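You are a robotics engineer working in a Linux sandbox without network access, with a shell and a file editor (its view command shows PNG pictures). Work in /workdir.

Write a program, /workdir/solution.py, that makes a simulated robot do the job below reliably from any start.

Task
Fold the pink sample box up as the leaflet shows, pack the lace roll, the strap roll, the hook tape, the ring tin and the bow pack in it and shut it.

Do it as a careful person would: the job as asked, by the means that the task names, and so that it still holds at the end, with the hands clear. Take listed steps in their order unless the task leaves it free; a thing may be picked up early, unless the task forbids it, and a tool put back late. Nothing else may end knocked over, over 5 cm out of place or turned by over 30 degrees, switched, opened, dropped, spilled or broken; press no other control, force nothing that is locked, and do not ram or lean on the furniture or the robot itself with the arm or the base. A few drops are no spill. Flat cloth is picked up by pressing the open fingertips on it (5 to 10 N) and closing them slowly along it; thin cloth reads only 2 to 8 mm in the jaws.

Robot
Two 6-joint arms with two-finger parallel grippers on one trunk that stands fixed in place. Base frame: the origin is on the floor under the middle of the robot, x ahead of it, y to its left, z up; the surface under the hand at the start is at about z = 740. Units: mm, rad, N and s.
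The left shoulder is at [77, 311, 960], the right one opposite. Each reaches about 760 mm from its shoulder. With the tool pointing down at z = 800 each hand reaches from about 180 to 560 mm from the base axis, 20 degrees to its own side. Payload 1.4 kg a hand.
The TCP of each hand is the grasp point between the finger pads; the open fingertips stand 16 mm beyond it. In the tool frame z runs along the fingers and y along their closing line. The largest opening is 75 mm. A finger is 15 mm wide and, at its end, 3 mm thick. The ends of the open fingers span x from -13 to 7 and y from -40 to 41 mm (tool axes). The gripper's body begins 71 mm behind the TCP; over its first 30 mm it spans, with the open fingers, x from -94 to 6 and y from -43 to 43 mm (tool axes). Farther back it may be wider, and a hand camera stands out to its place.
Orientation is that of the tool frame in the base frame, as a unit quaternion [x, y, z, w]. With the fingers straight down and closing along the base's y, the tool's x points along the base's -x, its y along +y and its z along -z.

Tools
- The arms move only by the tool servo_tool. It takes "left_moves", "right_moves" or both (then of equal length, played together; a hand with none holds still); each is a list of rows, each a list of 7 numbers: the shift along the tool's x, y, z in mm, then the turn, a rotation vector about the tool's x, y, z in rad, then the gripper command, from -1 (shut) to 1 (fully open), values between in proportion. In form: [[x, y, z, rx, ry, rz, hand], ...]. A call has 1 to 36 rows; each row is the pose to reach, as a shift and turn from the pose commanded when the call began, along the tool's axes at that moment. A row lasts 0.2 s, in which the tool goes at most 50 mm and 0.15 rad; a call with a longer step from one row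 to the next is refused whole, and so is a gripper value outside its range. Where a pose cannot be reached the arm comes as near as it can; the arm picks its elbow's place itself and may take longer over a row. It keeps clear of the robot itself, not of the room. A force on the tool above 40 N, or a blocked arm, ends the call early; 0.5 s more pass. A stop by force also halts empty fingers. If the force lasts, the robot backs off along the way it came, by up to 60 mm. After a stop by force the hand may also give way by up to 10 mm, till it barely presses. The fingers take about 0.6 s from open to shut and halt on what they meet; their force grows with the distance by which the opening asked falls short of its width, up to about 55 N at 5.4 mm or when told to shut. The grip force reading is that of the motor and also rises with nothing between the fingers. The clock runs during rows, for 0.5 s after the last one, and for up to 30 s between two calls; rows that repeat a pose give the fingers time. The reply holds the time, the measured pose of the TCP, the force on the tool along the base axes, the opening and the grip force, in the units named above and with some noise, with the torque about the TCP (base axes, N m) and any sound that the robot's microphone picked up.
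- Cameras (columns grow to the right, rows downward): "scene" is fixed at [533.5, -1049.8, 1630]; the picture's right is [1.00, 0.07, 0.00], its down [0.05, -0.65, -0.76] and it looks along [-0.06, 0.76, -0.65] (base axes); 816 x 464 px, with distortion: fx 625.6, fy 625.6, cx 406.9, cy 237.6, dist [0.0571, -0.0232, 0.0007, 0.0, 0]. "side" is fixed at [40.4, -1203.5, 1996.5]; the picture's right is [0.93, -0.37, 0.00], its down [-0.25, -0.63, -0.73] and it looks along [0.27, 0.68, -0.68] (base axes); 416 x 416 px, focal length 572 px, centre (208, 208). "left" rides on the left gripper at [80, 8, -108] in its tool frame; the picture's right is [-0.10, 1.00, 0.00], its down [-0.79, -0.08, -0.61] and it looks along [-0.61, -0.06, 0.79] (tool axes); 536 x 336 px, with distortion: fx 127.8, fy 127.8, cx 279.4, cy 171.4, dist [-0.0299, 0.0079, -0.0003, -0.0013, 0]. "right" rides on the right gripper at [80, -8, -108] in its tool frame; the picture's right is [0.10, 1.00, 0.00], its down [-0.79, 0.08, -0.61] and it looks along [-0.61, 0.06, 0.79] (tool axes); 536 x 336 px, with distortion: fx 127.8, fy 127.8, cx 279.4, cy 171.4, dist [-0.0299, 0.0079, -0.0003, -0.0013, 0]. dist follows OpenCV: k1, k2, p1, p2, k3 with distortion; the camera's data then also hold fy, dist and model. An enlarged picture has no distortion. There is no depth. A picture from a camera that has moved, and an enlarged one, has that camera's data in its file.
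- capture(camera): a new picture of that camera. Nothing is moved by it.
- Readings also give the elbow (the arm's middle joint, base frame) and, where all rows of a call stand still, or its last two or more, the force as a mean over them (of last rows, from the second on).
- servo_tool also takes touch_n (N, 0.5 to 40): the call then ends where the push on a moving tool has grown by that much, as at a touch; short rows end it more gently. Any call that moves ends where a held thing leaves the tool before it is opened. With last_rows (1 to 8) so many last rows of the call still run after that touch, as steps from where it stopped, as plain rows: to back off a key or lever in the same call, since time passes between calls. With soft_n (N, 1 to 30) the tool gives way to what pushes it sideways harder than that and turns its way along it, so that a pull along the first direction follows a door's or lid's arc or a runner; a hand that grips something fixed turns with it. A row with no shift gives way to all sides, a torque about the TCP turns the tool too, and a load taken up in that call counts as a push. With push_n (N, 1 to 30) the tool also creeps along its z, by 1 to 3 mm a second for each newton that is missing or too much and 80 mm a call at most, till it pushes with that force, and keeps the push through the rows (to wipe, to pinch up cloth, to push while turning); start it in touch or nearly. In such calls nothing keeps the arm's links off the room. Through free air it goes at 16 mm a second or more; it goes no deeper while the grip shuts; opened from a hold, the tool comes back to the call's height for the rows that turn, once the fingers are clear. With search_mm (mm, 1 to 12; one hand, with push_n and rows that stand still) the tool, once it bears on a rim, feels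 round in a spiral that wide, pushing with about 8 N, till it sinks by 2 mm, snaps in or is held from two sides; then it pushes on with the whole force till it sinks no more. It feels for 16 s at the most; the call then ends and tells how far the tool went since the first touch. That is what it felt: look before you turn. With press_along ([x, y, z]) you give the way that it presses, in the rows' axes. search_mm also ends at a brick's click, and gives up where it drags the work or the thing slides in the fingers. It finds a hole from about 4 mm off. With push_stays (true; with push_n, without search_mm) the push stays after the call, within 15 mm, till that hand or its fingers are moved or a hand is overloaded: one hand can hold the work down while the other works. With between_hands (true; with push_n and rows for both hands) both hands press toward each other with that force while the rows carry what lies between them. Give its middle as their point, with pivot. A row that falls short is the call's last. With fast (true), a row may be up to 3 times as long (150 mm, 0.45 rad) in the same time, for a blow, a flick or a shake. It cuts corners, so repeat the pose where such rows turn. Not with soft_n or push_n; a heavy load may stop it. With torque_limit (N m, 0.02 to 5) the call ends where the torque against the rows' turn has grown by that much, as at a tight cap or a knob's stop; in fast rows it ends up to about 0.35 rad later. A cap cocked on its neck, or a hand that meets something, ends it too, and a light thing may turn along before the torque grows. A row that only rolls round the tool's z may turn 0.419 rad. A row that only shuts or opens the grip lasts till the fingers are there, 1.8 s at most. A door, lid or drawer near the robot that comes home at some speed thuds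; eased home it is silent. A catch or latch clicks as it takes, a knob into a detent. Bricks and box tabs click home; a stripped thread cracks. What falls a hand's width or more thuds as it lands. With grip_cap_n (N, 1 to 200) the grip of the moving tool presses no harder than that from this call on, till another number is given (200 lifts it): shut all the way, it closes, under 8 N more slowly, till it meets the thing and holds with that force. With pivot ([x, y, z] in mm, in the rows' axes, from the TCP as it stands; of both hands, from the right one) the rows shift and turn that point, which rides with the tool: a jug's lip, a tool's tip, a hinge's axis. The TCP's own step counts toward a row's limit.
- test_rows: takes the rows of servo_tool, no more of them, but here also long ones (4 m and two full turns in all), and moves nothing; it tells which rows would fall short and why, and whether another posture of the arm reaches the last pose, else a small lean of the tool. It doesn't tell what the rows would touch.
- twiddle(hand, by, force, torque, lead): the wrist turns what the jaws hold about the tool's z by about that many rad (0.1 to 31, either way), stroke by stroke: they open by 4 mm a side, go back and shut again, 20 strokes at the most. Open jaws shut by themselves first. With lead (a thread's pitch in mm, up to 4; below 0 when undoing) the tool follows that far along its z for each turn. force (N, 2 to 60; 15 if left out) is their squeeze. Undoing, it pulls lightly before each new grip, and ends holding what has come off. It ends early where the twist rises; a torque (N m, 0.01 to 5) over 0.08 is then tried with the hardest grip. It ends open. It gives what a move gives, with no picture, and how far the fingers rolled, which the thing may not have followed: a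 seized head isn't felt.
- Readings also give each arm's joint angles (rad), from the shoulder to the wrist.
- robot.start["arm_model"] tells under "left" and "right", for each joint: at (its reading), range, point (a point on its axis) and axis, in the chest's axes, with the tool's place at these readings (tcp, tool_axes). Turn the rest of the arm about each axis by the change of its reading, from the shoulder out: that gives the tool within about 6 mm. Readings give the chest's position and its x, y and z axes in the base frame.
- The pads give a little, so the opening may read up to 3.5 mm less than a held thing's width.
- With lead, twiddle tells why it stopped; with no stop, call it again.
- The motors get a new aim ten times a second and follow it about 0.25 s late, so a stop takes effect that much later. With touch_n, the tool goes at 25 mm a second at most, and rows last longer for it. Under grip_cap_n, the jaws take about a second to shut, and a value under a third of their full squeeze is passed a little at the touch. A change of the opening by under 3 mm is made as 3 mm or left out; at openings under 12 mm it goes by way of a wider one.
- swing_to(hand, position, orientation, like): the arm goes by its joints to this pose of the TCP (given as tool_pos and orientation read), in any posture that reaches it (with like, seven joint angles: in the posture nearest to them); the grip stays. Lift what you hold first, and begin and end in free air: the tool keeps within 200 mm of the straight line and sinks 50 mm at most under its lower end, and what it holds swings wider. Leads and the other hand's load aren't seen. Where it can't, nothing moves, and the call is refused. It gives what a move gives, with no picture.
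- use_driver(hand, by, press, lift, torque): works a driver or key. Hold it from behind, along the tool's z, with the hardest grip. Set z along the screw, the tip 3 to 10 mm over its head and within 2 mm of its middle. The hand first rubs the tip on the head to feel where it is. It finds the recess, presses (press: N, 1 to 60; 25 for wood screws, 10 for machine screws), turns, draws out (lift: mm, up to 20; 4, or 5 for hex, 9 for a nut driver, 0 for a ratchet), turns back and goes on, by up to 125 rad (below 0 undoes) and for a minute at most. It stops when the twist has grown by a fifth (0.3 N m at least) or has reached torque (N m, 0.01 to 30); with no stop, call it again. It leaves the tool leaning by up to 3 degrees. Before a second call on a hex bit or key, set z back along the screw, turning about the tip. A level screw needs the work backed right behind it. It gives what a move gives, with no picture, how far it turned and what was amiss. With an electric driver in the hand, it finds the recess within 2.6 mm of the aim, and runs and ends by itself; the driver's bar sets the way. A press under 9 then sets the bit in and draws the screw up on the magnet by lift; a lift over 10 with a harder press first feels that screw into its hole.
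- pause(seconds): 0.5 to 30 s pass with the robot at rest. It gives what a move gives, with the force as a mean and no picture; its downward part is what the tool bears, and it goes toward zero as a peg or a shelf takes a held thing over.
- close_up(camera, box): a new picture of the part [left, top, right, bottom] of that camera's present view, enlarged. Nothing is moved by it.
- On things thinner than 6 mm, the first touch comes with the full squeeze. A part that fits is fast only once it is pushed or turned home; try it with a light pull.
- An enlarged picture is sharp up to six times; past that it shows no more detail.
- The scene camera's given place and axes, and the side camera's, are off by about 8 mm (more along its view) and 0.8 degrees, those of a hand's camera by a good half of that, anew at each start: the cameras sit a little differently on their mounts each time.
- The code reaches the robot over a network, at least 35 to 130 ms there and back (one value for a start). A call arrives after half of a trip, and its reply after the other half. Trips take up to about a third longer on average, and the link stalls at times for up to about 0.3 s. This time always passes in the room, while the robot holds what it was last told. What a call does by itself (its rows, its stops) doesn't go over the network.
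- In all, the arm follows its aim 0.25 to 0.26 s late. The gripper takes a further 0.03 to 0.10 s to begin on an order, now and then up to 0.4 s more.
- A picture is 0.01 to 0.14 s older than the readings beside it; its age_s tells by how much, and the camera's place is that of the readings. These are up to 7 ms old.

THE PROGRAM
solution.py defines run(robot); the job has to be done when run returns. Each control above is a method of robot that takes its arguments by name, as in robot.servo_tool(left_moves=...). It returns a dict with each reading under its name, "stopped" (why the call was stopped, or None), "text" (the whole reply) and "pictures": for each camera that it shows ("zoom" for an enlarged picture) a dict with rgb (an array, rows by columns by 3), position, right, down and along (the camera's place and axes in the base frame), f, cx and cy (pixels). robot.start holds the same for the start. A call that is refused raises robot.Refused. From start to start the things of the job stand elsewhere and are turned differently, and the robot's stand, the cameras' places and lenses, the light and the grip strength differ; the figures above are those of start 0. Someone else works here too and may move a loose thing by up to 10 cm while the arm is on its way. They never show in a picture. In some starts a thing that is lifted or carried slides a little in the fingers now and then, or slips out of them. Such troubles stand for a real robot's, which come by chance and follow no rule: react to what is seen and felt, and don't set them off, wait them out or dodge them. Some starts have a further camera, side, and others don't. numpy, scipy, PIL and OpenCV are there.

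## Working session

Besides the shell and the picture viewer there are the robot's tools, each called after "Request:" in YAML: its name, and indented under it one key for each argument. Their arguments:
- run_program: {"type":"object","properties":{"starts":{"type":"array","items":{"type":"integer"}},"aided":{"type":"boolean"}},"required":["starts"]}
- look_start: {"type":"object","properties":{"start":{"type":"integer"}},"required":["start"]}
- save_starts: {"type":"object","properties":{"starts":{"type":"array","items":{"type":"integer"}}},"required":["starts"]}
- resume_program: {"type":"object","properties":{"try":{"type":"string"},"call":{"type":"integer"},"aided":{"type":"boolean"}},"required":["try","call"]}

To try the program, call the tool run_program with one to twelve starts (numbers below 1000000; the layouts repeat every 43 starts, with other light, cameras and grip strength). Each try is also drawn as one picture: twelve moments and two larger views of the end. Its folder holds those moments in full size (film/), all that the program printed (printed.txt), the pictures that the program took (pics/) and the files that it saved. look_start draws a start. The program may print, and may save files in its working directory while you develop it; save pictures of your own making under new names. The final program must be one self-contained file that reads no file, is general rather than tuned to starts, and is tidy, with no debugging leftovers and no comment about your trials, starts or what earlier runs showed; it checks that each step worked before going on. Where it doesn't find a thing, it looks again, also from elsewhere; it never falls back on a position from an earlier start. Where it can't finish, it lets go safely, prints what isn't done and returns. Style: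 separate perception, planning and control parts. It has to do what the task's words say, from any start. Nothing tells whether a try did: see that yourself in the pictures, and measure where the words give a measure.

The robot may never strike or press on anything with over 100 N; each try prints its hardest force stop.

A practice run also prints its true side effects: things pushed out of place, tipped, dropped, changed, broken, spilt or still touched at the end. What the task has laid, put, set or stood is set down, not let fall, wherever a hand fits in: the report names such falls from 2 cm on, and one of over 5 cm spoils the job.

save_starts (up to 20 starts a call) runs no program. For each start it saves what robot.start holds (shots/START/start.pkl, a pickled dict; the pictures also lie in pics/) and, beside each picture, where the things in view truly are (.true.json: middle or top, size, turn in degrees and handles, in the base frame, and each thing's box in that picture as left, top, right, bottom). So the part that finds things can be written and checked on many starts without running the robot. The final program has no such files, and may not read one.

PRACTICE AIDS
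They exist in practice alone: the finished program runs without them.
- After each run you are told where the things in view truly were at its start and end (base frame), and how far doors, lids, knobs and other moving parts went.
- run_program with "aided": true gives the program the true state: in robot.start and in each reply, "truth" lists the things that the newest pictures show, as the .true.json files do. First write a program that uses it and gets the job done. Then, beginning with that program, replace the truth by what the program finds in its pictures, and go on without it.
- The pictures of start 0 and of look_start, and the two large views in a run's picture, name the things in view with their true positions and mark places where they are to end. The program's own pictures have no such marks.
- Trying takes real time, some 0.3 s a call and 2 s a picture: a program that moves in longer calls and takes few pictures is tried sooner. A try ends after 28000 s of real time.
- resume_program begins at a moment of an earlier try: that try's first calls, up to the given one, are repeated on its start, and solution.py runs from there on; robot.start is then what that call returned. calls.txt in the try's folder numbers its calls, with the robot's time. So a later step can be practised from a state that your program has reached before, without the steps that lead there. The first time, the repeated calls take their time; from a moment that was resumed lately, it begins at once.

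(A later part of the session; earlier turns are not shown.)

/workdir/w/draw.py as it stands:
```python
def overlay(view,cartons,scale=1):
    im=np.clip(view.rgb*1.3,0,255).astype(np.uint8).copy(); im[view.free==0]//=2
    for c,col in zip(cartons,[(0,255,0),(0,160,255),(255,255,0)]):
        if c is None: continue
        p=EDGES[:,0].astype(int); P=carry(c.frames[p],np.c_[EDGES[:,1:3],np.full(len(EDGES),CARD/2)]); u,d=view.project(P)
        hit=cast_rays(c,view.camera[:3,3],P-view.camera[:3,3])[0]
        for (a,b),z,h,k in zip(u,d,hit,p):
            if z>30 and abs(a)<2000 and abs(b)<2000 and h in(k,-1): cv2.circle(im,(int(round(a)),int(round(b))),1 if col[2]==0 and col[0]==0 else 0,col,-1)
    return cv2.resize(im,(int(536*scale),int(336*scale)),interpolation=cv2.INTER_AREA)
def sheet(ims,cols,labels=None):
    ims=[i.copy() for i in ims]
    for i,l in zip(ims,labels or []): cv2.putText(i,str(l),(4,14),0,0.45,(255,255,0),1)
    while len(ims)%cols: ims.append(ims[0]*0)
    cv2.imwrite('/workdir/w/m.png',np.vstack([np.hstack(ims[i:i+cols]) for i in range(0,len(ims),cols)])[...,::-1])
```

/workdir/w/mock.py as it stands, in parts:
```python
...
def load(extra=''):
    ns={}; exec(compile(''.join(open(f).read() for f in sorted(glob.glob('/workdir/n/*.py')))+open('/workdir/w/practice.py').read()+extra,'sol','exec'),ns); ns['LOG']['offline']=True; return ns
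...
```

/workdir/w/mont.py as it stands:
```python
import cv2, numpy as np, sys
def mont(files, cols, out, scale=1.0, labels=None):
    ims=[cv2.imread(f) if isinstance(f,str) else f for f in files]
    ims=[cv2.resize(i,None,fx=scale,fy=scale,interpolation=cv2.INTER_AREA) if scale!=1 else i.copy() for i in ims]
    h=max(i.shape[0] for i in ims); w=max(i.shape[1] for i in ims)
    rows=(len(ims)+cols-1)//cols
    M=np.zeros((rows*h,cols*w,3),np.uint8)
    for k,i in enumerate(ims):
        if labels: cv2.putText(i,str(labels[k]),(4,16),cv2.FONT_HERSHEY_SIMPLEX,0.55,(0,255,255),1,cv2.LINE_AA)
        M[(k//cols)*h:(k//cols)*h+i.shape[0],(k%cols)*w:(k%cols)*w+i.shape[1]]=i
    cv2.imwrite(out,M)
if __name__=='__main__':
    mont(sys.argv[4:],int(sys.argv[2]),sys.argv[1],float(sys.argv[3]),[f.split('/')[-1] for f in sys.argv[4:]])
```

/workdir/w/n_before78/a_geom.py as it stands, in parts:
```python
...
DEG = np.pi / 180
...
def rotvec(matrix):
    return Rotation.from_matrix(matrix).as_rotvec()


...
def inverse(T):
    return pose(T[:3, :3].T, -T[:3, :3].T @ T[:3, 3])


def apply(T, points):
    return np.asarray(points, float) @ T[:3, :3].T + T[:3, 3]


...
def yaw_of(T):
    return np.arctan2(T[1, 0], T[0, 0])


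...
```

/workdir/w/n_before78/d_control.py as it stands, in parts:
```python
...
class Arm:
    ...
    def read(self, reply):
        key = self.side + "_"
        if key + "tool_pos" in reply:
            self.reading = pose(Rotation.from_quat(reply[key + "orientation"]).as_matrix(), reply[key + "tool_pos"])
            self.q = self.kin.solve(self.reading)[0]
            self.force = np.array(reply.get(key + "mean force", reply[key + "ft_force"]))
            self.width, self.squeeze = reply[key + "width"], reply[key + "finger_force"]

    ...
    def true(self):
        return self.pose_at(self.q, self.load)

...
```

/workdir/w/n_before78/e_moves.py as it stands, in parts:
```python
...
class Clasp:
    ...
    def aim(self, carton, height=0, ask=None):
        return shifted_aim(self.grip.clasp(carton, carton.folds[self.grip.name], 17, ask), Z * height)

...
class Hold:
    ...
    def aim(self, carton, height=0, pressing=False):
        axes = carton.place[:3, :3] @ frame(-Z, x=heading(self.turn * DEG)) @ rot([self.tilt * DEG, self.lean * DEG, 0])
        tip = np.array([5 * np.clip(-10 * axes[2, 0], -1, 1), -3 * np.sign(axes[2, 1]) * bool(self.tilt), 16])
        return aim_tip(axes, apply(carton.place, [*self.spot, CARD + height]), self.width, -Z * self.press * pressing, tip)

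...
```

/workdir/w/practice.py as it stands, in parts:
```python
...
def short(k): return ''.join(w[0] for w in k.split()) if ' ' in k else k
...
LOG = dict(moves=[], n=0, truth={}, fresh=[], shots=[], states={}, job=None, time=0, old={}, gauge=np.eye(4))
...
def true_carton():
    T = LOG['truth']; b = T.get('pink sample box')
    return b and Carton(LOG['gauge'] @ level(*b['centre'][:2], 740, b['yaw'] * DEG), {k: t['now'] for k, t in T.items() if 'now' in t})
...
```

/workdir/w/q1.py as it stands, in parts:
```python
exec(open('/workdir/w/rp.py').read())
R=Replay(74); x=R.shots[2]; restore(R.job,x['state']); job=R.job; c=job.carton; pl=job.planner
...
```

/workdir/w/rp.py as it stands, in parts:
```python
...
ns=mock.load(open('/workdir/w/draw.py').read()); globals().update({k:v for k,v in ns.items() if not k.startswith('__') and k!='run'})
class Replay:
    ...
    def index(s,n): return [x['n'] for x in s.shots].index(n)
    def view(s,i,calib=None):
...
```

View /workdir/w/m.png

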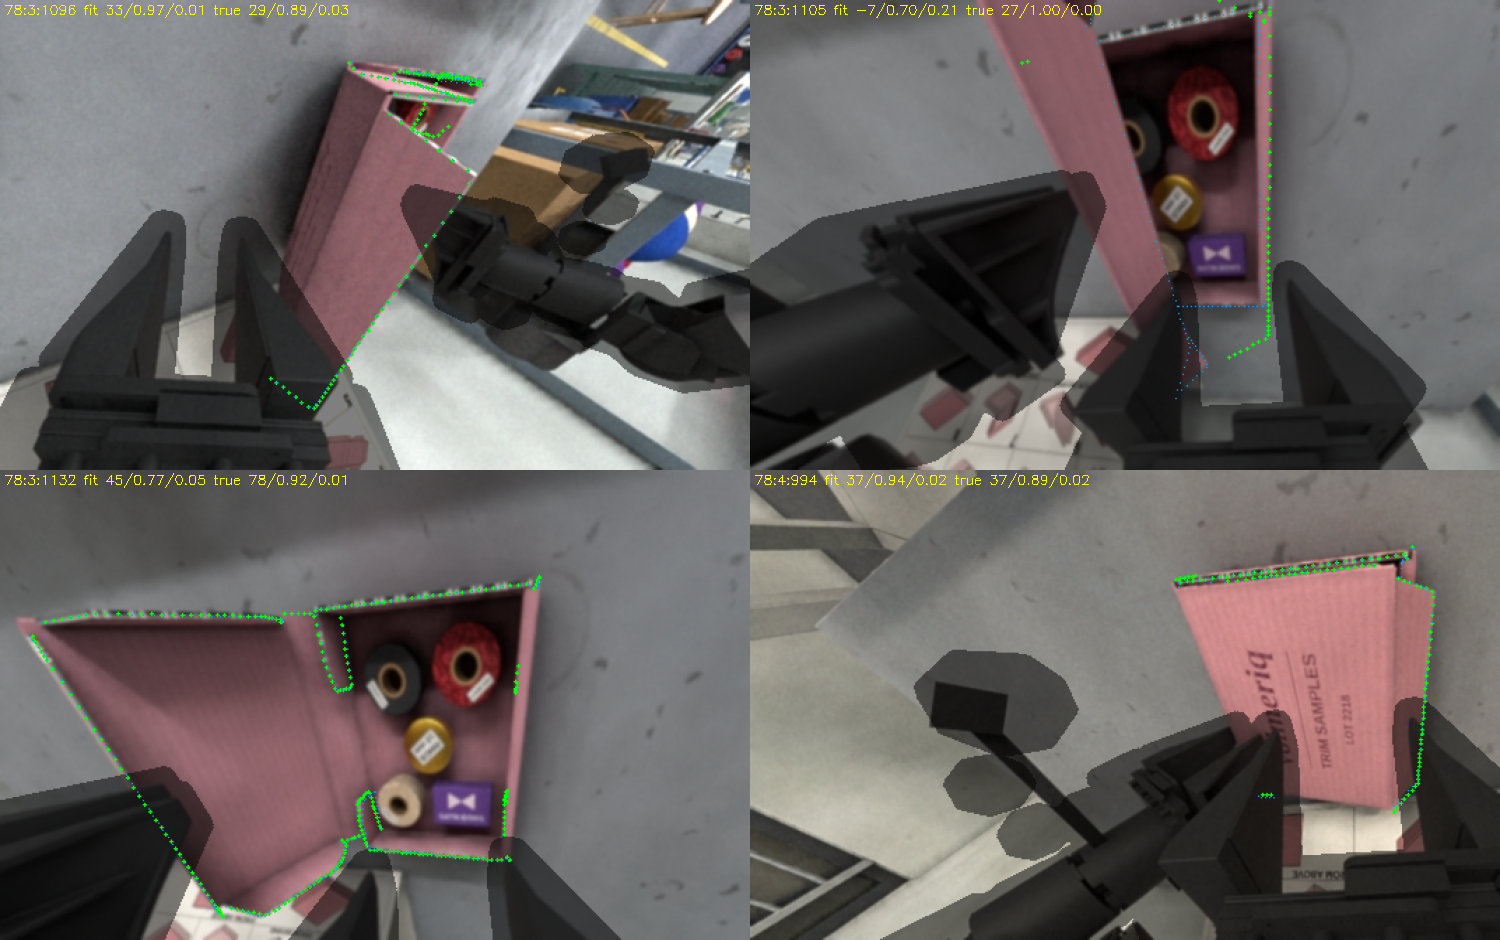

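```bash
cd /workdir; cat > w/q2.py <<'EOF'
exec(open('/workdir/w/rp.py').read())
LOG['offline']=True; ns['say']=lambda *a:None
cache={}
for a in sys.argv[1:]:
    run,st,n=map(int,a.split(':'))
    if (run,st) not in cache: cache={(run,st):Replay(run,st)}
    R=cache[run,st]; i=R.index(n); v=R.view(i); t=true_carton(); P=inverse(t.place)
    print(a,'true',{short(k):round(x) for k,x in t.folds.items()}, 'place',t.place[:2,3].round(),round(yaw_of(t.place)/DEG))
    for arm in R.job.arms:
        T=P@arm.true(); A=P@arm.aim.tool; w=arm.width
        print('  ',arm.side,'w %.0f'%w,'tips',[apply(T,[0,s*(w/2+1.5),16]).round().tolist() for s in (1,-1)],'aim',[apply(A,[0,s*(w/2+1.5),16]).round().tolist() for s in (1,-1)],'rot',(rotvec(T[:3,:3]@A[:3,:3].T)/DEG).round(), 'q',arm.q.round(2), 'bias',(arm.bias/DEG).round(1))
EOF
OMP_NUM_THREADS=1 python3 w/q2.py 78:3:1105 78:3:1151 78:4:994; ls runs | tail -20; grep -n "see" runs/077_start8/log.txt | head
```

```text
78:3:1105 true {'base': 0, 'fw': 90, 'wt': 85, 'iw': 94, 'bw': 91, 'lid': 39, 'lf': 134, 'rs': 90, 'rfe': 90, 'rbe': 92, 'rlw': 90, 'ls': 89, 'lfe': 90, 'lbe': 91, 'llw': 79} place [449. 129.] 179
   left w 69 tips [[-30.0, -91.0, 118.0], [-31.0, -20.0, 127.0]] aim [[-30.0, -81.0, 119.0], [-31.0, -10.0, 131.0]] rot [-3. -0. -0.] q [0.2 0.9 0.9 1.3 1.4 0.2] bias [ 1.3 -0.7 -0.8 -0.9 -2.3  1.4]
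   right w 36 tips [[24.0, 50.0, 82.0], [24.0, 83.0, 62.0]] aim [[24.0, 40.0, 72.0], [24.0, 74.0, 52.0]] rot [-0. -1.  0.] q [0.6 0.9 1.2 0.7 1.1 0.7] bias [-0.  -0.5  0.3 -0.1 -0.   0.1]
78:3:1151 true {'base': 0, 'fw': 90, 'wt': 85, 'iw': 94, 'bw': 90, 'lid': 43, 'lf': 133, 'rs': 90, 'rfe': 90, 'rbe': 90, 'rlw': 90, 'ls': 89, 'lfe': 90, 'lbe': 90, 'llw': 77} place [451. 147.] 177
   left w 69 tips [[-29.0, -96.0, 125.0], [-29.0, -24.0, 134.0]] aim [[-30.0, -79.0, 119.0], [-30.0, -8.0, 131.0]] rot [-3. -0.  0.] q [0.1 0.9 0.9 1.3 1.4 0.1] bias [ 2.3  1.4 -0.3 -1.8 -2.3  2.2]
   right w 36 tips [[27.0, 44.0, 84.0], [27.0, 77.0, 64.0]] aim [[25.0, 42.0, 72.0], [25.0, 75.0, 53.0]] rot [-1. -1.  1.] q [0.6 0.9 1.2 0.6 1.1 0.8] bias [0. 0. 0. 0. 0. 0.]
78:4:994 true {'base': 0, 'fw': 90, 'wt': 86, 'iw': 94, 'bw': 90, 'lid': 83, 'lf': 55, 'rs': 90, 'rfe': 90, 'rbe': 90, 'rlw': 89, 'ls': 89, 'lfe': 91, 'lbe': 90, 'llw': 94} place [490.  79.] 169
   left w 70 tips [[27.0, -83.0, 119.0], [28.0, -10.0, 131.0]] aim [[27.0, -82.0, 119.0], [28.0, -10.0, 132.0]] rot [ 0. -0.  0.] q [0.3 0.9 0.9 1.2 1.4 0.1] bias [-0.1 -0.1  0.4 -0.1 -0.1  0.1]
   right w 36 tips [[-24.0, 45.0, 54.0], [-25.0, 79.0, 36.0]] aim [[-27.0, 40.0, 72.0], [-27.0, 74.0, 52.0]] rot [2. 1. 0.] q [0.4 1.1 1.  0.8 1.2 0.7] bias [-0.3 -0.  -0.7  0.6  0.1 -0.1]
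066_start0
067_start8
068_start8
069_start8
070_start8
071_start8
072_start8
073_start8
074_start8
075_start8
076_start8
077_start8
078_start0
078_start1
078_start2
078_start3
078_start4
078_start5
078_start6
078_start7
3:795/1417s  see r  0.97/160/0.01 (499 -31 17) fw=88 wt=84 iw=96 bw=43 lid=5 lf=67 rs=89 rfe=91 rbe=87 rlw=88 ls=89 lfe=93 lbe=87 llw=88 | err [1.  3.2 0.3] 0.2 lfe:+4 0.1s
4:800/1425s  see l  1.02/40/0.00 (500 -32 18)  | err [1.6 2.  0.2] 0.5 fw:-3 lfe:+2 0.1s
12:815/1444s  see r  0.92/56/0.02 (500 -34 17) bw=90 lid=64 | err [2.1 0.  0.3] 0.3 lid:+2 rbe:-3 lbe:-3 0.2s
34:861/1487s  see r  0.88/53/0.02 (500 -32 17) lid=90 lf=90 | err [ 2.1  2.  -0. ] 0.0 fw:-2 lid:-2 lf:+2 rbe:-2 lfe:+4 lbe:-2 0.8s
35:866/1497s  see r  1.01/61/0.00 (500 -31 17)  | err [1.5 2.8 0.2] 0.0 fw:-2 lid:-2 lf:+2 lfe:+4 0.1s
```

```bash
cd /workdir; cat > w/hist.py <<'EOF'
"""hist.py run start names...: true folds over the shots (only fresh ones), printed on change"""
import sys,glob,pickle
run,st=int(sys.argv[1]),int(sys.argv[2]); d=glob.glob('/workdir/runs/%03d_start%d'%(run,st))[0]
L=pickle.load(open(d+'/log.pkl','rb'))
def short(k): return ''.join(w[0] for w in k.split()) if ' ' in k else k
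old={}; out=[]; doing=None
for x in L['shots']:
    s=''
    for k,t in x['truth'].items():
        if 'now' in t and short(k) in sys.argv[3:] and k in x['fresh'] and abs(t['now']-old.get(k,0))>1.5:
            old[k]=t['now']; s+=' %s=%.0f'%(short(k),t['now'])
    if s:
        out.append(('[%s] '%x['doing'] if x['doing']!=doing else '')+'%d:%s'%(x['n'],s)); doing=x['doing']
print('; '.join(out))
EOF
for s in 3 4; do python3 w/hist.py 78 $s llw rlw bw lid; echo; done; python3 - <<'EOF'
import pickle
L=pickle.load(open('/workdir/runs/078_start4/log.pkl','rb'))
for k,t in list(L['shots'][-1]['truth'].items()):
    if k in('lid','left lid wing','pink sample box','lace roll','inner wall'): print(k,t)
EOF
```

```text
[bending up the right lid wing] 768: rlw=26; 779: rlw=62; [creasing the right lid wing] 805: rlw=90; [bending up the left lid wing] 818: llw=24; 829: llw=35; 840: llw=65; [creasing the left lid wing] 861: llw=89; [standing the back wall up] 920: bw=15; 935: lid=7 bw=38; 947: bw=36; 951: llw=81; [shutting the lid] 1105: lid=39 bw=91 llw=79; 1132: lid=23 bw=45; 1151: lid=43 bw=90 llw=77; 1176: lid=23; 1182: bw=46; 1196: lid=43 bw=90; 1223: lid=28 bw=62; 1229: lid=25 bw=30; 1241: lid=23 bw=35; 1277: lid=43 bw=90; 1302: lid=23 bw=47; 1323: lid=43 bw=90 llw=75; 1349: lid=26 bw=54; 1355: lid=24; 1357: bw=47; 1373: lid=43 bw=90; 1399: lid=26; 1405: lid=24

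[bending up the left lid wing] 586: llw=6; 596: llw=28; 607: llw=64; [creasing the left lid wing] 629: llw=92; 647: llw=59; 665: llw=57; 683: llw=87; 700: llw=94; [bending up the right lid wing] 713: rlw=24; 722: rlw=63; [creasing the right lid wing] 744: rlw=89; [standing the back wall up] 813: bw=15; 831: bw=42; [shutting the lid] 994: bw=90 lid=83; 1003: lid=60; 1007: bw=51 lid=49

pink sample box {'name': 'pink sample box', 'centre': [516.0, 129.0, 741.0], 'size': [203.0, 163.0, 3.0], 'yaw': 160.0, 'tilt': 0, 'foot_top_z': [740.0, 743.0]}
lace roll {'name': 'lace roll', 'centre': [474.0, 178.0, 755.0], 'size': [54.0, 54.0, 24.0], 'yaw': -120.0, 'tilt': 0, 'foot_top_z': [743.0, 767.0]}
inner wall {'name': 'pink sample box inner wall', 'centre': [542.0, 199.0, 765.0], 'handles': [[541.0, 199.0, 751.0]], 'moves': 'turns', 'axis': [0.94, -0.34, 0.0], 'pivot': [542.0, 200.0, 787.0], 'now': 93.6, 'shut_open': [90.0, 0.0]}
lid {'name': 'pink sample box lid', 'centre': [482.0, 37.0, 852.0], 'moves': 'turns', 'axis': [-0.94, 0.34, 0.0], 'pivot': [478.0, 25.0, 776.0], 'now': 48.6, 'shut_open': [90.0, 0.0]}
left lid wing {'name': 'pink sample box left lid wing', 'centre': [578.0, 20.0, 852.0], 'handles': [[582.0, 33.0, 860.0]], 'moves': 'turns', 'axis': [0.05, 0.15, 0.99], 'pivot': [573.0, 3.0, 852.0], 'now': 93.7, 'shut_open': [90.0, 0.0]}
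```

```bash
cd /workdir; python3 w/lg.py 78 4 | cut -c1-420; cat n/e_plan.py
```

```text
##### 078_start4

70 things lace [1. 1.3] 0.84; strap [ 1.7 -0.1] 0.75; hook [-3.8 -0.5] 0.87; ring [-0.3 1.1] 0.81; bow [-4.5 -3. ] 5 0.80
70 >> raise_panel (l right side -1 L0 A0) 55 128 cost 0.5. {rs=17} d3s15p128 64.9/9 22.4/0 =15; {rs=21} d2s15p128 64.9/15 40.5/16 40.5/16 =24; {rs=28 E3,-5,-1.1 !rs:-6} d2s16p128 65.6/11 36.7/16 36.7/14 =34; {rs=64 E3,-6,-1.1} d2s18p128 reached 54.4/4 21.8/0 21.4/0 =66; {rs=60 rbe=8 !rs:-6,rbe:+8}
117 >> crease Overfold(l right side 1 L0 A28) 88 cost 0.3 { !rbe:+7} {rs=80 rbe=0}.
144 NOTE ['stopped in row 11 (left hand): the held thing left the tool; the commanded pose is now the measured one'].
152 >> crease Overfold(l right side 1 L8 A28) 88 cost 1. {rs=83}.
177 NOTE ['stopped in row 10 (left hand): the force on the tool passed its limit at 48 N (the readings are from after the stop); the commanded pose is now the measured one']
177 TROUBLE a move fell short: stopped in row 10 (left hand): the force on the tool passed its limit at 48 N (th
177 175 l tip [ 48. -24. 5.] aim [ 49. -28. 3.] F [-2. 2. 23.] ask 75 w 74.8/0
177 176 l tip [ 50. -26. 6.] aim [ 49. -28. 3.] F [ 4. 0. 23.] ask 45 w 44.9/0
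177 177 l tip [ 77. -22. 15.] aim [ 77. -22. 15.] F [23. -1. 30.] ask 9 w 12.2/1....
199 things lace [4. 1.3] 0.76; strap [ 1.7 -4.1] 0.69; hook [-2.8 1.5] 0.77; ring [-0.8 1.6] 0.82; bow [-2.7 -0.1] 3 0.74
199 best_place from cost 114.8: (array([350., 0.]), 140) ['hook tape', 'ring tin'] 3s
199 >> transfer Grasp(r L0 T100) Grasp(r L0 T80) cost 0.4 [ 478. -225.] -> [ 465. -380.] [ 29. 513.] [0.10 hook [-21.9 15.2] moved [37. 10.]]
203 TROUBLE the hook tape is not where it should be
203 200 l tip [ 242. -286. 215.] aim [ 243. -286. 214.] F [ 0. -1. 0.] ask 75 w 74.8/0
203 201 r tip [ 19. 355. 83.] aim [ 17. 357. 85.] F [ 5. 1. -0.] ask 72 w 72.1/0
203 202 r tip [ 19. 356. 67.] aim [ 17. 358. 71.] F [-3. -1. 1.] ask 72 w 72.1/0..
218 things lace [3. 0.3] 0.77; strap [ 1.7 -5.1] 0.69; hook [-2.9 0.9] 0.63; ring [-0.3 1.1] 0.81; bow [-1.9 -1.3] 5 0.68
218 >> transfer Grasp(r L0 T80) Grasp(r L0 T80) cost 0.6 [ 544. -230.] -> [ 465. -380.] [ 30. 513.] [0.87 hook [-1.9 -1.1] moved [ 1. -2.]] [0.94 hook [-3.4 -1.2] moved [-2. 0.]]
237 >> transfer Grasp(r L0 T100) Grasp(r L0 T60) cost 0.5 [ 347. -228.] -> [ 375. -410.] [120. 544.] [0.83 ring [-1.8 1.6] moved [-1.5 0.5]] [0.85 ring [-4.6 -0.6] moved [-1.5 -0.5]]
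257 >> draw Clasp(l right side 1 L0 A30) cost 0..
269 >> raise_panel (r left side -1 L0 A0) 55 128 cost 0.1. {ls=20} d3s18p128 67.0/15 49.6/0 =19; {ls=32} d2s18p128 66.0/14 45.9/6 38.8/16 =33; {rs=80 ls=63} d2s18p128 reached 56.4/6 23.5/0 23.5/0 =65; {ls=57 lfe=3 !ls:-8}
310 >> crease Overfold(r left side -1 L0 A0) 88 cost 0.1 {ls=61} {rbe=3 ls=83 lfe=-2}. {ls=87 lfe=-6 lbe=-6}
343 >> fold_ear Roll(l right front ear -1 L-24 first=0) Hold(r L-24 (-40, 40) T120 t0) cost 2.3.. {rs=84 rfe=79}
365 best_place from cost 10: (array([350., 0.]), -170) [] 42s
365 >> draw Clasp(l left side 1 L-10 A0) cost 0 {lfe=-9 E-1,-5,-0.6} {ls=85}
376 >> fold_ear Roll(l left front ear 1 L0 first=0) Hold(r L0 (-40, 160) T330 t0) cost 0. {lfe=-6} {rbe=0 lfe=83}
399 >> fold_ear Roll(r left back ear 1 L0 first=0) Hold(l L0 (-40, -150) T60 t0) cost 0.2.. {rs=81 lbe=84}
421 >> fold_ear Roll(r right back ear -1 L0 first=10) Hold(l L0 (-40, -150) T0 t0) cost 0.8.. {rs=83 rbe=89}
446 >> raise_panel (l wall top 1 L0 A0) 20 100 cost 0. {wt=7 !lfe:+7} d3s18p100 65.3/14 51.3/5 =9; {wt=13 !lfe:+7} d3s19p100 66.0/16 52.4/5 =15; {wt=16 !lfe:+11} d2s19p100 64.6/16 46.6/5 =18; { !lfe:+12} d2s19p100 64.3/15 43.2/14 42.8/17 =20; {wt=21 !lfe:+12} d2s19p100 61.2/11 42.2/15 41.8/15 =23; {lfe=73}
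504 best_place from cost 10: (array([350., 130.]), -170) [] 44s
504 >> draw Clasp(l left side 1 L-10 A0) cost 0.2 {ls=81 lfe=70 !ls:-6}.
517 >> lock_front RollOver(l front wall 1 L0 A0) Hold(r L12 (20, 35) T300 t0) cost 2.4.. {fw=90 wt=74 iw=10 rfe=96 lfe=95 !iw:-6,rfe:-9,lfe:-9} <click, click> {wt=84 iw=96 rs=89 rfe=90 ls=88 lfe=90} {rbe=86}
558 best_place from cost 13.6: (array([470., 40.]), 140) [] 10s
558 >> draw Clasp(l front wall 1 L-10 A0) cost 0..
571 >> raise_panel (r left lid wing -1 L0 A0) 55 128 cost 0. { !llw:-5} d3s19p128 62.2/16 37.4/0 =6; {llw=27} d3s19p128 59.8/17 44.9/6 =28; {llw=64} d2s19p128 reached 57.5/14 30.3/0 20.1/0 =64;.
611 >> crease Overfold(r left lid wing -1 L0 A0) 89 cost 0. {llw=80 !llw:-12} {llw=87} {rbe=89 llw=60}. {llw=56}
665 >> crease Overfold(r left lid wing -1 L0 A0) 89 cost 0. {llw=87}. {llw=94}
700 >> raise_panel (r right lid wing 1 L0 A25) 55 128 cost 0.3. {rlw=23} d3s19p128 60.9/17 50.7/7 =24; {rlw=63} d2s19p128 reached 57.8/16 34.3/0 20.7/2 =63;.
726 >> crease Overfold(r right lid wing 1 L0 A0) 89 cost 0. {rlw=90}
744 >> raise_panel (r lid flap -1 L0 A-28) 56 101.87878787878788 cost 0.5. {lf=8} d3s19p102 reached 57.1/21 35.0/0 =12; {lf=18} d3s19p102 reached 55.1/22 32.3/0 =21; {lf=31} d2s19p114 53.4/20 31.3/19 30.9/18 =32; {lf=59} d2s19p114 reached 47.6/8 25.8/0 25.8/0 =59;.
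791 >> crease_lid WingLift(r left lid wing -1 L-20 A20 follow=0.2) Hold(l L0 (30, 10) T90 t0) cost 0.7.. {bw=15}
810 >> stand_lid LidPush(r back wall -1 L8 A-25) Hold(l L0 (20, -20) T90 t0) cost 2.. {wt=87 bw=42}
831 >> transfer Grasp(r L-24 T0) Grasp(r L-24 T180) cost 2.3 [ 618. -208.] -> [315. 160.] [206. 35.] [0.87 bow [-2. -1.5] 1 moved [-0.2 -0.2]] [0.91 bow [2.2 2.1] 0 moved [-0.2 2.8]]
849 >> transfer Grasp(l L0 T180) Grasp(l L0 T0) cost 0 [315. 163.] -> [436. 70.] [55. 35.] [0.86 bow [0. 3.] 2 moved [-2.2 0.8]]. [0.89 bow [ 2.9 -1.4] 1 moved [ 1.8 -2.2]]
869 >> transfer Grasp(l L0 T100) Grasp(l L0 T320) cost 0.1 [399. 404.] -> [476. 123.] [ 55. -31.] [0.83 lace [ 4. -2.7] moved [ 1. -3.]]. [0.72 lace [ 2.3 -2.1] moved [0. 1.]]
889 >> transfer Grasp(l L12 T100) Grasp(l L12 T120) cost 0.6 [497. 429.] -> [525. 4.] [-55. 35.] [0.83 strap [ 4.7 -2.1] moved [3. 3.]]. [0.84 strap [-1. -0.7] moved [-2. -3.]]
907 >> transfer Grasp(r L-35 T100) Grasp(r L-35 T60) cost 1 [ 463. -380.] -> [561. 60.] [-55. -31.] [0.86 hook [-3.4 -0.2] moved [0. 1.]]. [0.69 hook [ 1.5 -0.7] moved [-1. -2.]]
930 >> transfer Grasp(r L0 T60) Grasp(r L0 T140) cost 0.9 [ 373. -410.] -> [315. 130.] [186. 59.] [0.84 ring [-5.1 -2.1] moved [-0.5 -1.5]] [0.83 ring [2.1 0.9] moved [-3.5 1.5]]
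951 >> transfer Grasp(l L-12 T60) Grasp(l L-12 T0) cost 0.9 [311. 132.] -> [514. 88.] [ 0. -25.] [0.84 ring [-0.4 -4.6] moved [-2.5 -5.5]] {rlw=84} [0.56 ring [ 3.6 -1.2] moved [-2.5 2.5]]
970 best_place from cost 2.8: (array([490., 80.]), 170) [] 8s
970 >> draw Clasp(l right side -1 L0 A0) cost 0.3 { !rlw:-5} { !rlw:-5}
980 >> shut_lid LidPush(r back wall -1 L0 A-25) Tuck(l front wall 1 L0 A-30) cost 1.4 {rlw=89}. {bw=92 lid=78 !lid:-5,lf:+5,lbe:-6}
994 TROUBLE the lid has not come over
994 991 r tip [-23. 83. 49.] aim [-25. 75. 52.] F [-0. 4. 12.] ask 36 w 36/1
994 992 l tip [ 29. -10. 130.] aim [ 30. -10. 131.] F [ 5. -1. -1.] ask 70 w 70.4/0
994 993 l tip [ 30. -11. 131.] aim [ 30. -10. 131.] F [-1. 0. 0.] ask 70 w 70.4/0 {BAD bw=85 rlw=86 E-14,-58,2.1 !lid:+18,lf:+7 q0.46/37/0.55} {lid=84 lf=56 rlw=94 E-1,-12,-1.0 !lid:+24,rlw:+5 q0.84/53/0.20} {BAD bw=89 rs=82 E-13,-30,8.5 !bw:+39,lid:+35,rs:-8,rlw:+5 q0.60/26/0.38} {BAD rs=95 E10,126,8.4 !bw:+42,lid:+35,rs:+5,rlw:+5 q1.01/43/0.33} { !lid:+38,rlw:+5} {BAD  !lid:+38,rlw:+5}
1017 things
1019 FINISHED


# ---------------------------------------------------------------------------
# Planning: the choice among hand poses, and ways between them
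# ---------------------------------------------------------------------------

MAX_LEAD = 135          # how far a command may lie beyond the tool before the arm counts as blocked
UNFIT = 10              # a cost from which on a move is not made


def trunk_gap(balls):
    """Distance of a hand from the trunk and the plate that carries the shoulders."""
    hand = balls[..., :len(GUARD_BALLS) + 2, :]
    return np.min(length(np.maximum(np.abs(hand[..., :3] - [30, 0, 620]) - [120, 420, 305], 0)) - hand[..., 3], -1)


def mutual_gap(first, second):
    """The least distance from each set of balls in `first` (..., ball, 4) to the set `second`."""
    a, b = first[..., :3], second[:, :3]
    squares = np.sum(a * a, -1)[..., None] + np.sum(b * b, -1) - 2 * a @ b.T
    return np.min(np.min(np.sqrt(np.maximum(squares, 0)) - second[:, 3], -1) - first[..., 3], -1)


def shortfall(value, enough, least):
    """0 from `enough` up, 1 at `least`, and steeply more below that."""
    lack = np.maximum(0.0, (enough - value) / (enough - least))
    return lack ** 2 + 10 * lack * (lack > 1)


def arms_flaw(first, second):
    return 2 * shortfall(mutual_gap(first, second), 50, 12)


class Stage:
    """An aim, the box as it is at that moment, and the panels that the fingers may touch."""

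    def __init__(self, aim, carton, touching=(), width=None, margin=0):
        self.aim, self.carton, self.touching, self.margin = aim, carton, touching, margin
        self.width = aim.width if width is None else width


class Sketch:
    """Stages as arrays, with how near each brings the hand to the card."""

    def __init__(self, stages):
        self.tools, self.tips, self.forces = (np.array([getattr(s.aim, key) for s in stages]) for key in ("tool", "tip", "force"))
        self.frames = np.array([stage.carton.frames for stage in stages])
        self.hands = hand_balls([stage.width for stage in stages])
        balls = np.concatenate([carry(self.tools[:, None], self.hands[..., :3]), self.hands[..., 3:]], -1)
        gaps = card_gaps(self.frames, balls) - np.array([stage.margin for stage in stages])[:, None, None]
        fingers = len(FINGER_BALLS)
        touched = np.array([[name in stage.touching for name in NAMES] for stage in stages])
        self.card = np.maximum(shortfall(gaps[..., fingers:].min((1, 2)), 20, 2),
                               shortfall((gaps[..., :fingers].min(2) + 1000 * touched).min(1), 8, 1))


class Need:
    """The variants of a move for one hand, and perhaps of a helping move for the other, in one state of the box."""

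    def __init__(self, carton, moves, helpers=()):
        self.place = carton.place
        self.moves, self.helpers = (self.sketched(group, carton) for group in (moves, helpers))

    @staticmethod
    def sketched(moves, carton):
        groups = {arm: list(group) for arm, group in itertools.groupby(moves, lambda move: move.arm)}
        return {arm: (group, Sketch([stage for move in group for stage in move.stages(carton)])) for arm, group in groups.items()}


def parking(arm):
    return pose(frame([0.25, 0, -1], x=-X), [250, 420 * arm.sign, 970])


def lookouts(arm):
    """Poses from which the hand's camera overlooks the table."""
    return [pose(frame([lean, 0, -1], x=-X), [x, y * arm.sign, z])
            for x, y, z, lean in ((300, 230, 1030, 0.1), (390, 270, 1020, 0.6), (390, 150, 990, 0.3), (370, 420, 1000, 0.4))]


class Planner:
    FLAWS = "reach", "lead", "card", "table", "support", "furniture", "things", "trunk", "arms"

    def __init__(self, room, arms):
        self.room, self.arms = room, arms

    def other(self, arm):
        return self.arms[arm is self.arms[0]]

    @staticmethod
    def envelope(arm):
        """The arm's guard envelope where it is, and where it is commanded to be."""
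        return arm.kin.balls(np.array([arm.q, arm.wanted]), GUARD_BALLS).reshape(-1, 4)

    def flaws(self, arm, sketch, other=None, spare=(), motion=np.eye(4)):
        """For each stage (moved along with the box) a row of its FLAWS, and the arm's guard envelope there."""
        room, fingers, links = self.room, len(FINGER_BALLS), len(LINK_BALLS)
        tools, forces = motion @ sketch.tools, sketch.forces @ motion[:3, :3].T
        rest, margin = arm.joints(tools)
        flaws, guards = np.zeros((len(tools), len(self.FLAWS))), np.zeros((len(tools), 2 * (len(GUARD_BALLS) + links), 4))
        flaws[:, 0] = shortfall(margin, 0.3, 0.02)
        some = margin > -0.02
        if some.any():
            tools, forces, tips, rest = tools[some], forces[some], sketch.tips[some], rest[some]
            ordered = arm.pushing(rest, tips, forces)[0]
            lead = length(arm.kin.forward(ordered)[:, :3, 3] - arm.kin.forward(rest)[:, :3, 3])
            balls = arm.kin.balls(arm.kin.solve(tools)[0], sketch.hands[some])
            envelopes = [arm.kin.balls(q, GUARD_BALLS) for q in (rest, ordered)]
            guards[some] = np.concatenate(envelopes, 1)
            flaws[some, 1:] = np.stack([
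                1.5 * shortfall(-lead, -70, -MAX_LEAD) + shortfall(arm.kin.margin(ordered), 0.1, 0.01) * (lead > 1),
                sketch.card[some] + shortfall(card_gaps(motion @ sketch.frames[some], balls[:, -links:]).min((1, 2)), 20, 2),
                shortfall(np.min(balls[:, fingers:, 2] - balls[:, fingers:, 3], 1) - room.height, 25, 6),
                shortfall(carry(tools, tips)[:, 0] - room.near_edge, 25, 8) * (forces[:, 2] < -8),
                shortfall(np.minimum(room.leaflet_gaps(balls), room.shelf_gaps(balls)).min(1), 30, 8),
                shortfall(room.thing_gaps(balls, spare).min(1), 12, 2),
                shortfall(np.minimum(*map(trunk_gap, envelopes)), 45, 15),
                0 * lead if other is None else arms_flaw(guards[some], other)], 1)
        return flaws, guards

    def rate(self, arm, moves, sketch, *more):
        """(cost, move, guard envelope, flaws) for the variants of a move, cheapest first."""
        flaws, guards = self.flaws(arm, sketch, *more)
        worst = flaws.reshape(len(moves), -1, len(self.FLAWS)).max(1)
        return sorted(((move.dislike + row.sum(), move, swept, row)
                       for move, row, swept in zip(moves, worst, guards.reshape(len(moves), -1, 4))), key=lambda entry: entry[0])

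    def alone(self, need, spare=(), motion=np.eye(4)):
        """The variants of a move for one hand, rated with the other one parked."""
        rated = []
        for arm, group in need.moves.items():
            idle = self.other(arm)
            rated += self.rate(arm, *group, idle.kin.balls(idle.joints(parking(idle))[0], GUARD_BALLS), spare, motion)
        return sorted(rated, key=lambda entry: entry[0])

    def meet(self, need, spare=(), place=None):
        """The least cost at which a need is met (with the box at another place), and the move and helper for it."""
        motion = np.eye(4) if place is None else place @ inverse(need.place)
        if not need.helpers:
            return *self.alone(need, spare, motion)[0][:2], None
        best = UNFIT, None, None
        for arm, group in need.moves.items():
            moves = [entry for entry in self.rate(arm, *group, None, spare, motion) if entry[0] < best[0]]
            if moves:
                helpers = self.rate(self.other(arm), *need.helpers[self.other(arm)], None, spare, motion)[:200]
                costs, guards = (np.array([entry[k] for entry in helpers]) for k in (0, 2))
                for cost, move, swept, _ in moves:
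                    count = np.searchsorted(costs, best[0] - cost)
                    totals = cost + costs[:count] + arms_flaw(guards[:count], swept)
                    if count and totals.min() < best[0]:
                        best = totals.min(), move, helpers[totals.argmin()][1]
        return best

    def picks(self, carton, thing):
        """The cheapest grasp of each kind for picking a thing up, with its cost."""
        picks, hands = {}, itertools.product(self.arms, Grasp.LEANS)
        for cost, grasp, _, _ in self.alone(Grasp.need(hands, carton, thing, thing.place, (24, 14)), [thing]):
            picks.setdefault(grasp.kind, (cost, grasp))
        return picks

    def grasps(self, carton, thing, places):
        """The least cost of taking a thing to one of some places (each with its dislike), and the two grasps for it."""
        picks, best = self.picks(carton, thing), (UNFIT, None, None)
        least = min(cost for cost, _ in picks.values())
        hands = [hand for hand in itertools.product(self.arms, Grasp.LEANS)
                 if any(cost < least + 4 and kind[:2] == hand for kind, (cost, _) in picks.items())]
        for place, dislike in sorted(places, key=lambda entry: entry[1]):
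            if least + dislike < best[0]:
                for cost, grasp, _, _ in self.alone(Grasp.need(hands, carton, thing, place, (9,)), [thing]):
                    if dislike + cost + picks[grasp.kind][0] < best[0]:
                        best = dislike + cost + picks[grasp.kind][0], picks[grasp.kind][1], grasp
        return best

    # -- where to work on the box --

    def sweep(self, carton, place):
        """The box on its way to a place."""
        return [carton.placed(between(carton.place, place, share)) for share in np.linspace(0, 1, 7)]

    def berth(self, centres, radius, sweep):
        """How much room things at these places have to spare beside the box, on its way and at its end."""
        balls = np.c_[centres[:, :2], np.full(len(centres), self.room.height + 10), np.full(len(centres), radius)]
        gaps = card_gaps(np.array([carton.frames for carton in sweep]), balls).min(1)
        return np.minimum(gaps[1:].min(0) - 14, gaps[-1] - 40)

    def in_the_way(self, sweep):
        return [thing for thing in self.room.loose_things if self.berth(thing.place[None, :3, 3], thing.radius, sweep)[0] < 0]

    def overhang(self, place, on_table):
        """By how much the box is too near the table's edge: with its base, if all that has to lie on it, else with its middle."""
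        return self.room.near_edge - (Carton(place).corners("base")[:, 0].min() if on_table else place[0, 3] - 55)

    def passable(self, sweep, on_table):
        """Whether the box stays clear of the leaflet on its way, and ends well on the table."""
        gaps = self.room.leaflet_gaps(np.array([np.c_[edge_points(step), np.zeros(len(EDGES))] for step in sweep])).min(1)
        return gaps[-1] >= 20 and gaps.min() >= min(15, gaps[0] - 1) and self.overhang(sweep[-1].place, on_table) <= -15

    def place_beside(self, carton, thing):
        """A place near by where the box is less in the way of picking up a thing, if there is one."""
        def cost(place):
            return min(cost for cost, _ in self.picks(carton.placed(place), thing).values())

        best = cost(carton.place) - 1, None
        for distance, angle in itertools.product((55, 110), np.arange(8) * np.pi / 4):
            sweep = self.sweep(carton, shifted(carton.place, distance * heading(angle)))
            if self.passable(sweep, True) and not self.in_the_way(sweep):
                best = min(best, (cost(sweep[-1].place) + distance / 100, sweep[-1].place), key=lambda entry: entry[0])
        return best[1]

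    def best_place(self, carton, needs, on_table, may_turn):
        """Where the first need is met and, as far as can be, the later ones; the things that are in the way there."""
        x, y, yaw = *carton.place[:2, 3], yaw_of(carton.place)
        side = 1 if np.cos(yaw) < 0 else -1
        yaws = (90 + side * (90 + np.arange(-40, 41, 10))) * DEG if may_turn else [yaw]
        places = [level(x, side * y, self.room.height, yaw) for x in range(350, 531, 20) for y in (0, 40, 80, 130) for yaw in yaws]
        candidates = []
        for place in [carton.place] + places:
            sweep = self.sweep(carton, place)
            effort = 0 if place is carton.place else 0.8 + length(place[:2, 3] - [x, y]) / 300 + abs(wrapped(yaw_of(place) - yaw)) / 2
            if self.passable(sweep, on_table) if effort else self.overhang(place, on_table) <= 0:
                things = self.in_the_way(sweep)
                candidates.append((effort + 0.4 * len(things), place, things))
        best = np.inf, None, None
        for cost, place, things in sorted(candidates, key=lambda candidate: candidate[0]):
            for index, need in enumerate(needs):
                if cost < best[0]:
                    more = self.meet(need, things, place)[0]
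                    cost += 0.6 * min(more, 3.5) if index else 1.5 * more if more < UNFIT else np.inf
            if cost < best[0]:
                best = cost, place, things
        return best[1:]

    # -- ways through the air --

    def raised(self, arm, tool, height):
        """Joints within reach that have the fingertips about this high over the table, or higher."""
        lift = max(0, self.room.height + height - apply(tool, TIP)[2])
        return arm.kin.within(arm.joints(shifted(tool, Z * lift))[0], 0.03)

    def ways(self, arm, start, goal, height):
        """Joint waypoints from over one pose to over another, each way with its dislike."""
        first, last = self.raised(arm, start, height), self.raised(arm, goal, height)
        yield 0, [first, last]
        middle = arm.pose_at((first + last) / 2)
        aside = cross(Z, unit(goal[:3, 3] - start[:3, 3] + 1e-3 * Y))
        for shift in (90, -90, 170, -170):
            yield abs(shift) / 600, [first, self.raised(arm, shifted(middle, aside * shift), height), last]
        yield 0.2, [first, np.r_[first[:5], last[5]], last]
        yield 0.3, [first, np.r_[last[:5], first[5]], last]
        yield 0.5, [first] + [np.r_[q[0], -0.1, 1.3, 1.2, np.pi / 2, q[5]] for q in (first, last)] + [last]

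    def route(self, arm, aim, carton, load=None):
        """The best way to over an aim, clear of the box, the room and the other arm. A load is carried low."""
        best, least, other = None, np.inf, self.envelope(self.other(arm))
        rim = None if load is None else apply(inverse(arm.aim.tool), load.corners())
        for height in (85, 130, 200, 270) if load is None else (25, 50, 70, 130, 180, 225):
            for cost, way in self.ways(arm, arm.aim.tool, aim.tool, height):
                cost += height / (500 if load is None else 150)
                if cost > least:
                    continue
                tools = arm.pose_at(np.vstack([np.linspace(a, b, 3 + int(25 * np.abs(b - a).max())) for a, b in zip(way, way[1:])]))
                stages = [Stage(Aim(tool), carton, width=aim.width if load is None else arm.width) for tool in tools]
                cost += self.flaws(arm, Sketch(stages), other, [load])[0].max(0)[1:].sum()
                low = carry(tools, TIP)[:, 2].min() - self.room.height
                if load is None:
                    cost += shortfall(low, 70, 45)
                else:
                    balls = np.pad(carry(tools[:, None], rim), ((0, 0), (0, 0), (0, 1)))
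                    gap = min(card_gaps(carton.frames, balls).min(), self.room.thing_gaps(balls, [load]).min(),
                              self.room.leaflet_gaps(balls).min(), balls[..., 2].min() - self.room.height)
                    cost += shortfall(gap, 16, 8) + 1.5 * (balls[..., 0].mean(1).min() < self.room.near_edge + 5)
                if cost < least:
                    best, least = way, cost
        return best, least

    def viewpoints(self, camera, carton, points, heights):
        """Clear poses for a hand, and the share of some points that its camera has in view from each."""
        arm, random, tools = camera.arm, np.random.default_rng(0), []
        for _ in range(900):
            down = -Z + np.r_[random.uniform(-0.65, 0.65, 2), 0]
            point = [random.uniform(300, 560), arm.sign * random.uniform(-100, 280), self.room.height + random.uniform(*heights)]
            tools.append(aim_tip(frame(down, x=heading(random.uniform(-np.pi, np.pi))), np.array(point)).tool)
        shares = np.array([camera.put(tool).in_clear_field(points).mean() for tool in tools])
        tools, shares = np.array(tools)[shares > 0.4], shares[shares > 0.4]
        flaws = self.flaws(arm, Sketch([Stage(Aim(tool), carton, width=75) for tool in tools]), self.envelope(self.other(arm)))[0]
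        return tools[flaws.sum(1) < 0.1], shares[flaws.sum(1) < 0.1]

    def inspection_pose(self, camera, carton, names):
        """A pose, not far from the hand's present one, for a good look at some panels and the rest of the box."""
        arm, points = camera.arm, edge_points(carton)
        wanted = points[np.isin(EDGES[:, 0], [index for index, name in enumerate(NAMES) if any(hangs_on(name, n) for n in names)])]
        tools, shares = self.viewpoints(camera, carton, np.vstack([points[::6], np.resize(wanted, (50, 3))]), (85, 170))
        costs = [length(camera.put(tool).camera[:3, 3] - wanted.mean(0)) / 200 + length(arm.joints(tool)[0] - arm.q) / 3 for tool in tools]
        return tools[np.argmin(costs - 5 * shares)] if len(tools) else arm.aim.tool

    def sighting_poses(self, camera, blank, count):
        """Varied poses from which a hand's camera sees much of the blank's outline, the highest first."""
        arm, tools = camera.arm, self.viewpoints(camera, blank, edge_points(blank), (75, 150))[0]
        joints, chosen = arm.joints(tools)[0], [int(tools[:, 2, 3].argmax())]
        apart = length((joints[:, None] - joints) * [1.5, 1.5, 1.5, 1, 1, 0.4])
        while len(chosen) < count:
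            chosen.append(int(apart[chosen].min(0).argmax()))
        order = [chosen.pop(0)]
        while chosen:
            order.append(chosen.pop(int(apart[order[-1], chosen].argmin())))
        return tools[order]
```

```bash
cd /workdir; ls shots/0 shots/0/pics; python3 - <<'EOF'
import pickle,sys
sys.path.insert(0,'w')
from mont import mont
import cv2,numpy as np
ims=[]
for s in range(20):
    d=pickle.load(open(f'shots/{s}/start.pkl','rb')); p=d['pictures']['scene']
    print(s,np.round(p['position']),np.round(p['along'],2),round(p['f']),p['rgb'].shape,list(d['pictures']))
    ims.append(cv2.resize(p['rgb'][...,::-1],(480,274)))
mont(ims,4,'w/m.png',1,list(range(20)))
EOF
```

```text
shots/0:
pics
start.pkl

shots/0/pics:
000_left.json
000_left.png
000_left.true.json
000_right.json
000_right.png
000_right.true.json
000_scene.json
000_scene.png
000_scene.true.json
000_side.json
000_side.png
000_side.true.json
0 [  534. -1050.  1630.] [-0.06  0.76 -0.65] 626 (464, 816, 3) ['scene', 'right', 'left', 'side']
1 [   2.  787. 1361.] [ 0.4  -0.71 -0.58] 518 (464, 816, 3) ['scene', 'right', 'left', 'side']
2 [ 138. -819. 1372.] [ 0.26  0.79 -0.56] 533 (464, 816, 3) ['scene', 'right', 'left', 'side']
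3 [ 185. -838. 1379.] [ 0.13  0.76 -0.64] 569 (464, 816, 3) ['scene', 'right', 'left', 'side']
4 [  48. -413. 1664.] [ 0.39  0.47 -0.79] 626 (464, 816, 3) ['scene', 'right', 'left', 'side']
5 [ 800. -556. 1638.] [-0.42  0.47 -0.77] 505 (464, 816, 3) ['scene', 'right', 'left', 'side']
6 [  77.  489. 1628.] [ 0.31 -0.54 -0.78] 434 (464, 816, 3) ['scene', 'right', 'left', 'side']
7 [ 107. 1426. 1844.] [ 0.12 -0.81 -0.58] 626 (464, 816, 3) ['scene', 'right', 'left', 'side']
8 [  15.  814. 1393.] [ 0.4  -0.68 -0.62] 557 (464, 816, 3) ['scene', 'right', 'left', 'side']
9 [ 415. -824. 1502.] [-0.14  0.67 -0.73] 577 (464, 816, 3) ['scene', 'right', 'left', 'side']
10 [ 653. -293. 1640.] [-0.36  0.37 -0.86] 521 (464, 816, 3) ['scene', 'right', 'left', 'side']
11 [ 112.  992. 2236.] [ 0.09 -0.56 -0.82] 626 (464, 816, 3) ['scene', 'right', 'left', 'side']
12 [ -25.  725. 1439.] [ 0.44 -0.59 -0.67] 553 (464, 816, 3) ['scene', 'right', 'left', 'side']
13 [ 217.  773. 1472.] [ 0.26 -0.68 -0.69] 487 (464, 816, 3) ['scene', 'right', 'left', 'side']
14 [ -681. -1360.  2309.] [ 0.49  0.6  -0.62] 626 (464, 816, 3) ['scene', 'right', 'left', 'side']
15 [ 459. -789. 1407.] [-0.2   0.74 -0.65] 529 (464, 816, 3) ['scene', 'right', 'left', 'side']
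16 [-1.000e+00 -4.260e+02  1.686e+03] [ 0.33  0.37 -0.87] 456 (464, 816, 3) ['scene', 'right', 'left', 'side']
17 [ 201.  747. 1506.] [ 0.23 -0.61 -0.76] 532 (464, 816, 3) ['scene', 'right', 'left', 'side']
18 [ 718. -925. 1702.] [-0.29  0.64 -0.71] 626 (464, 816, 3) ['scene', 'right', 'left', 'side']
19 [ 734. -728. 1554.] [-0.25  0.68 -0.69] 626 (464, 816, 3) ['scene', 'right', 'left', 'side']
```

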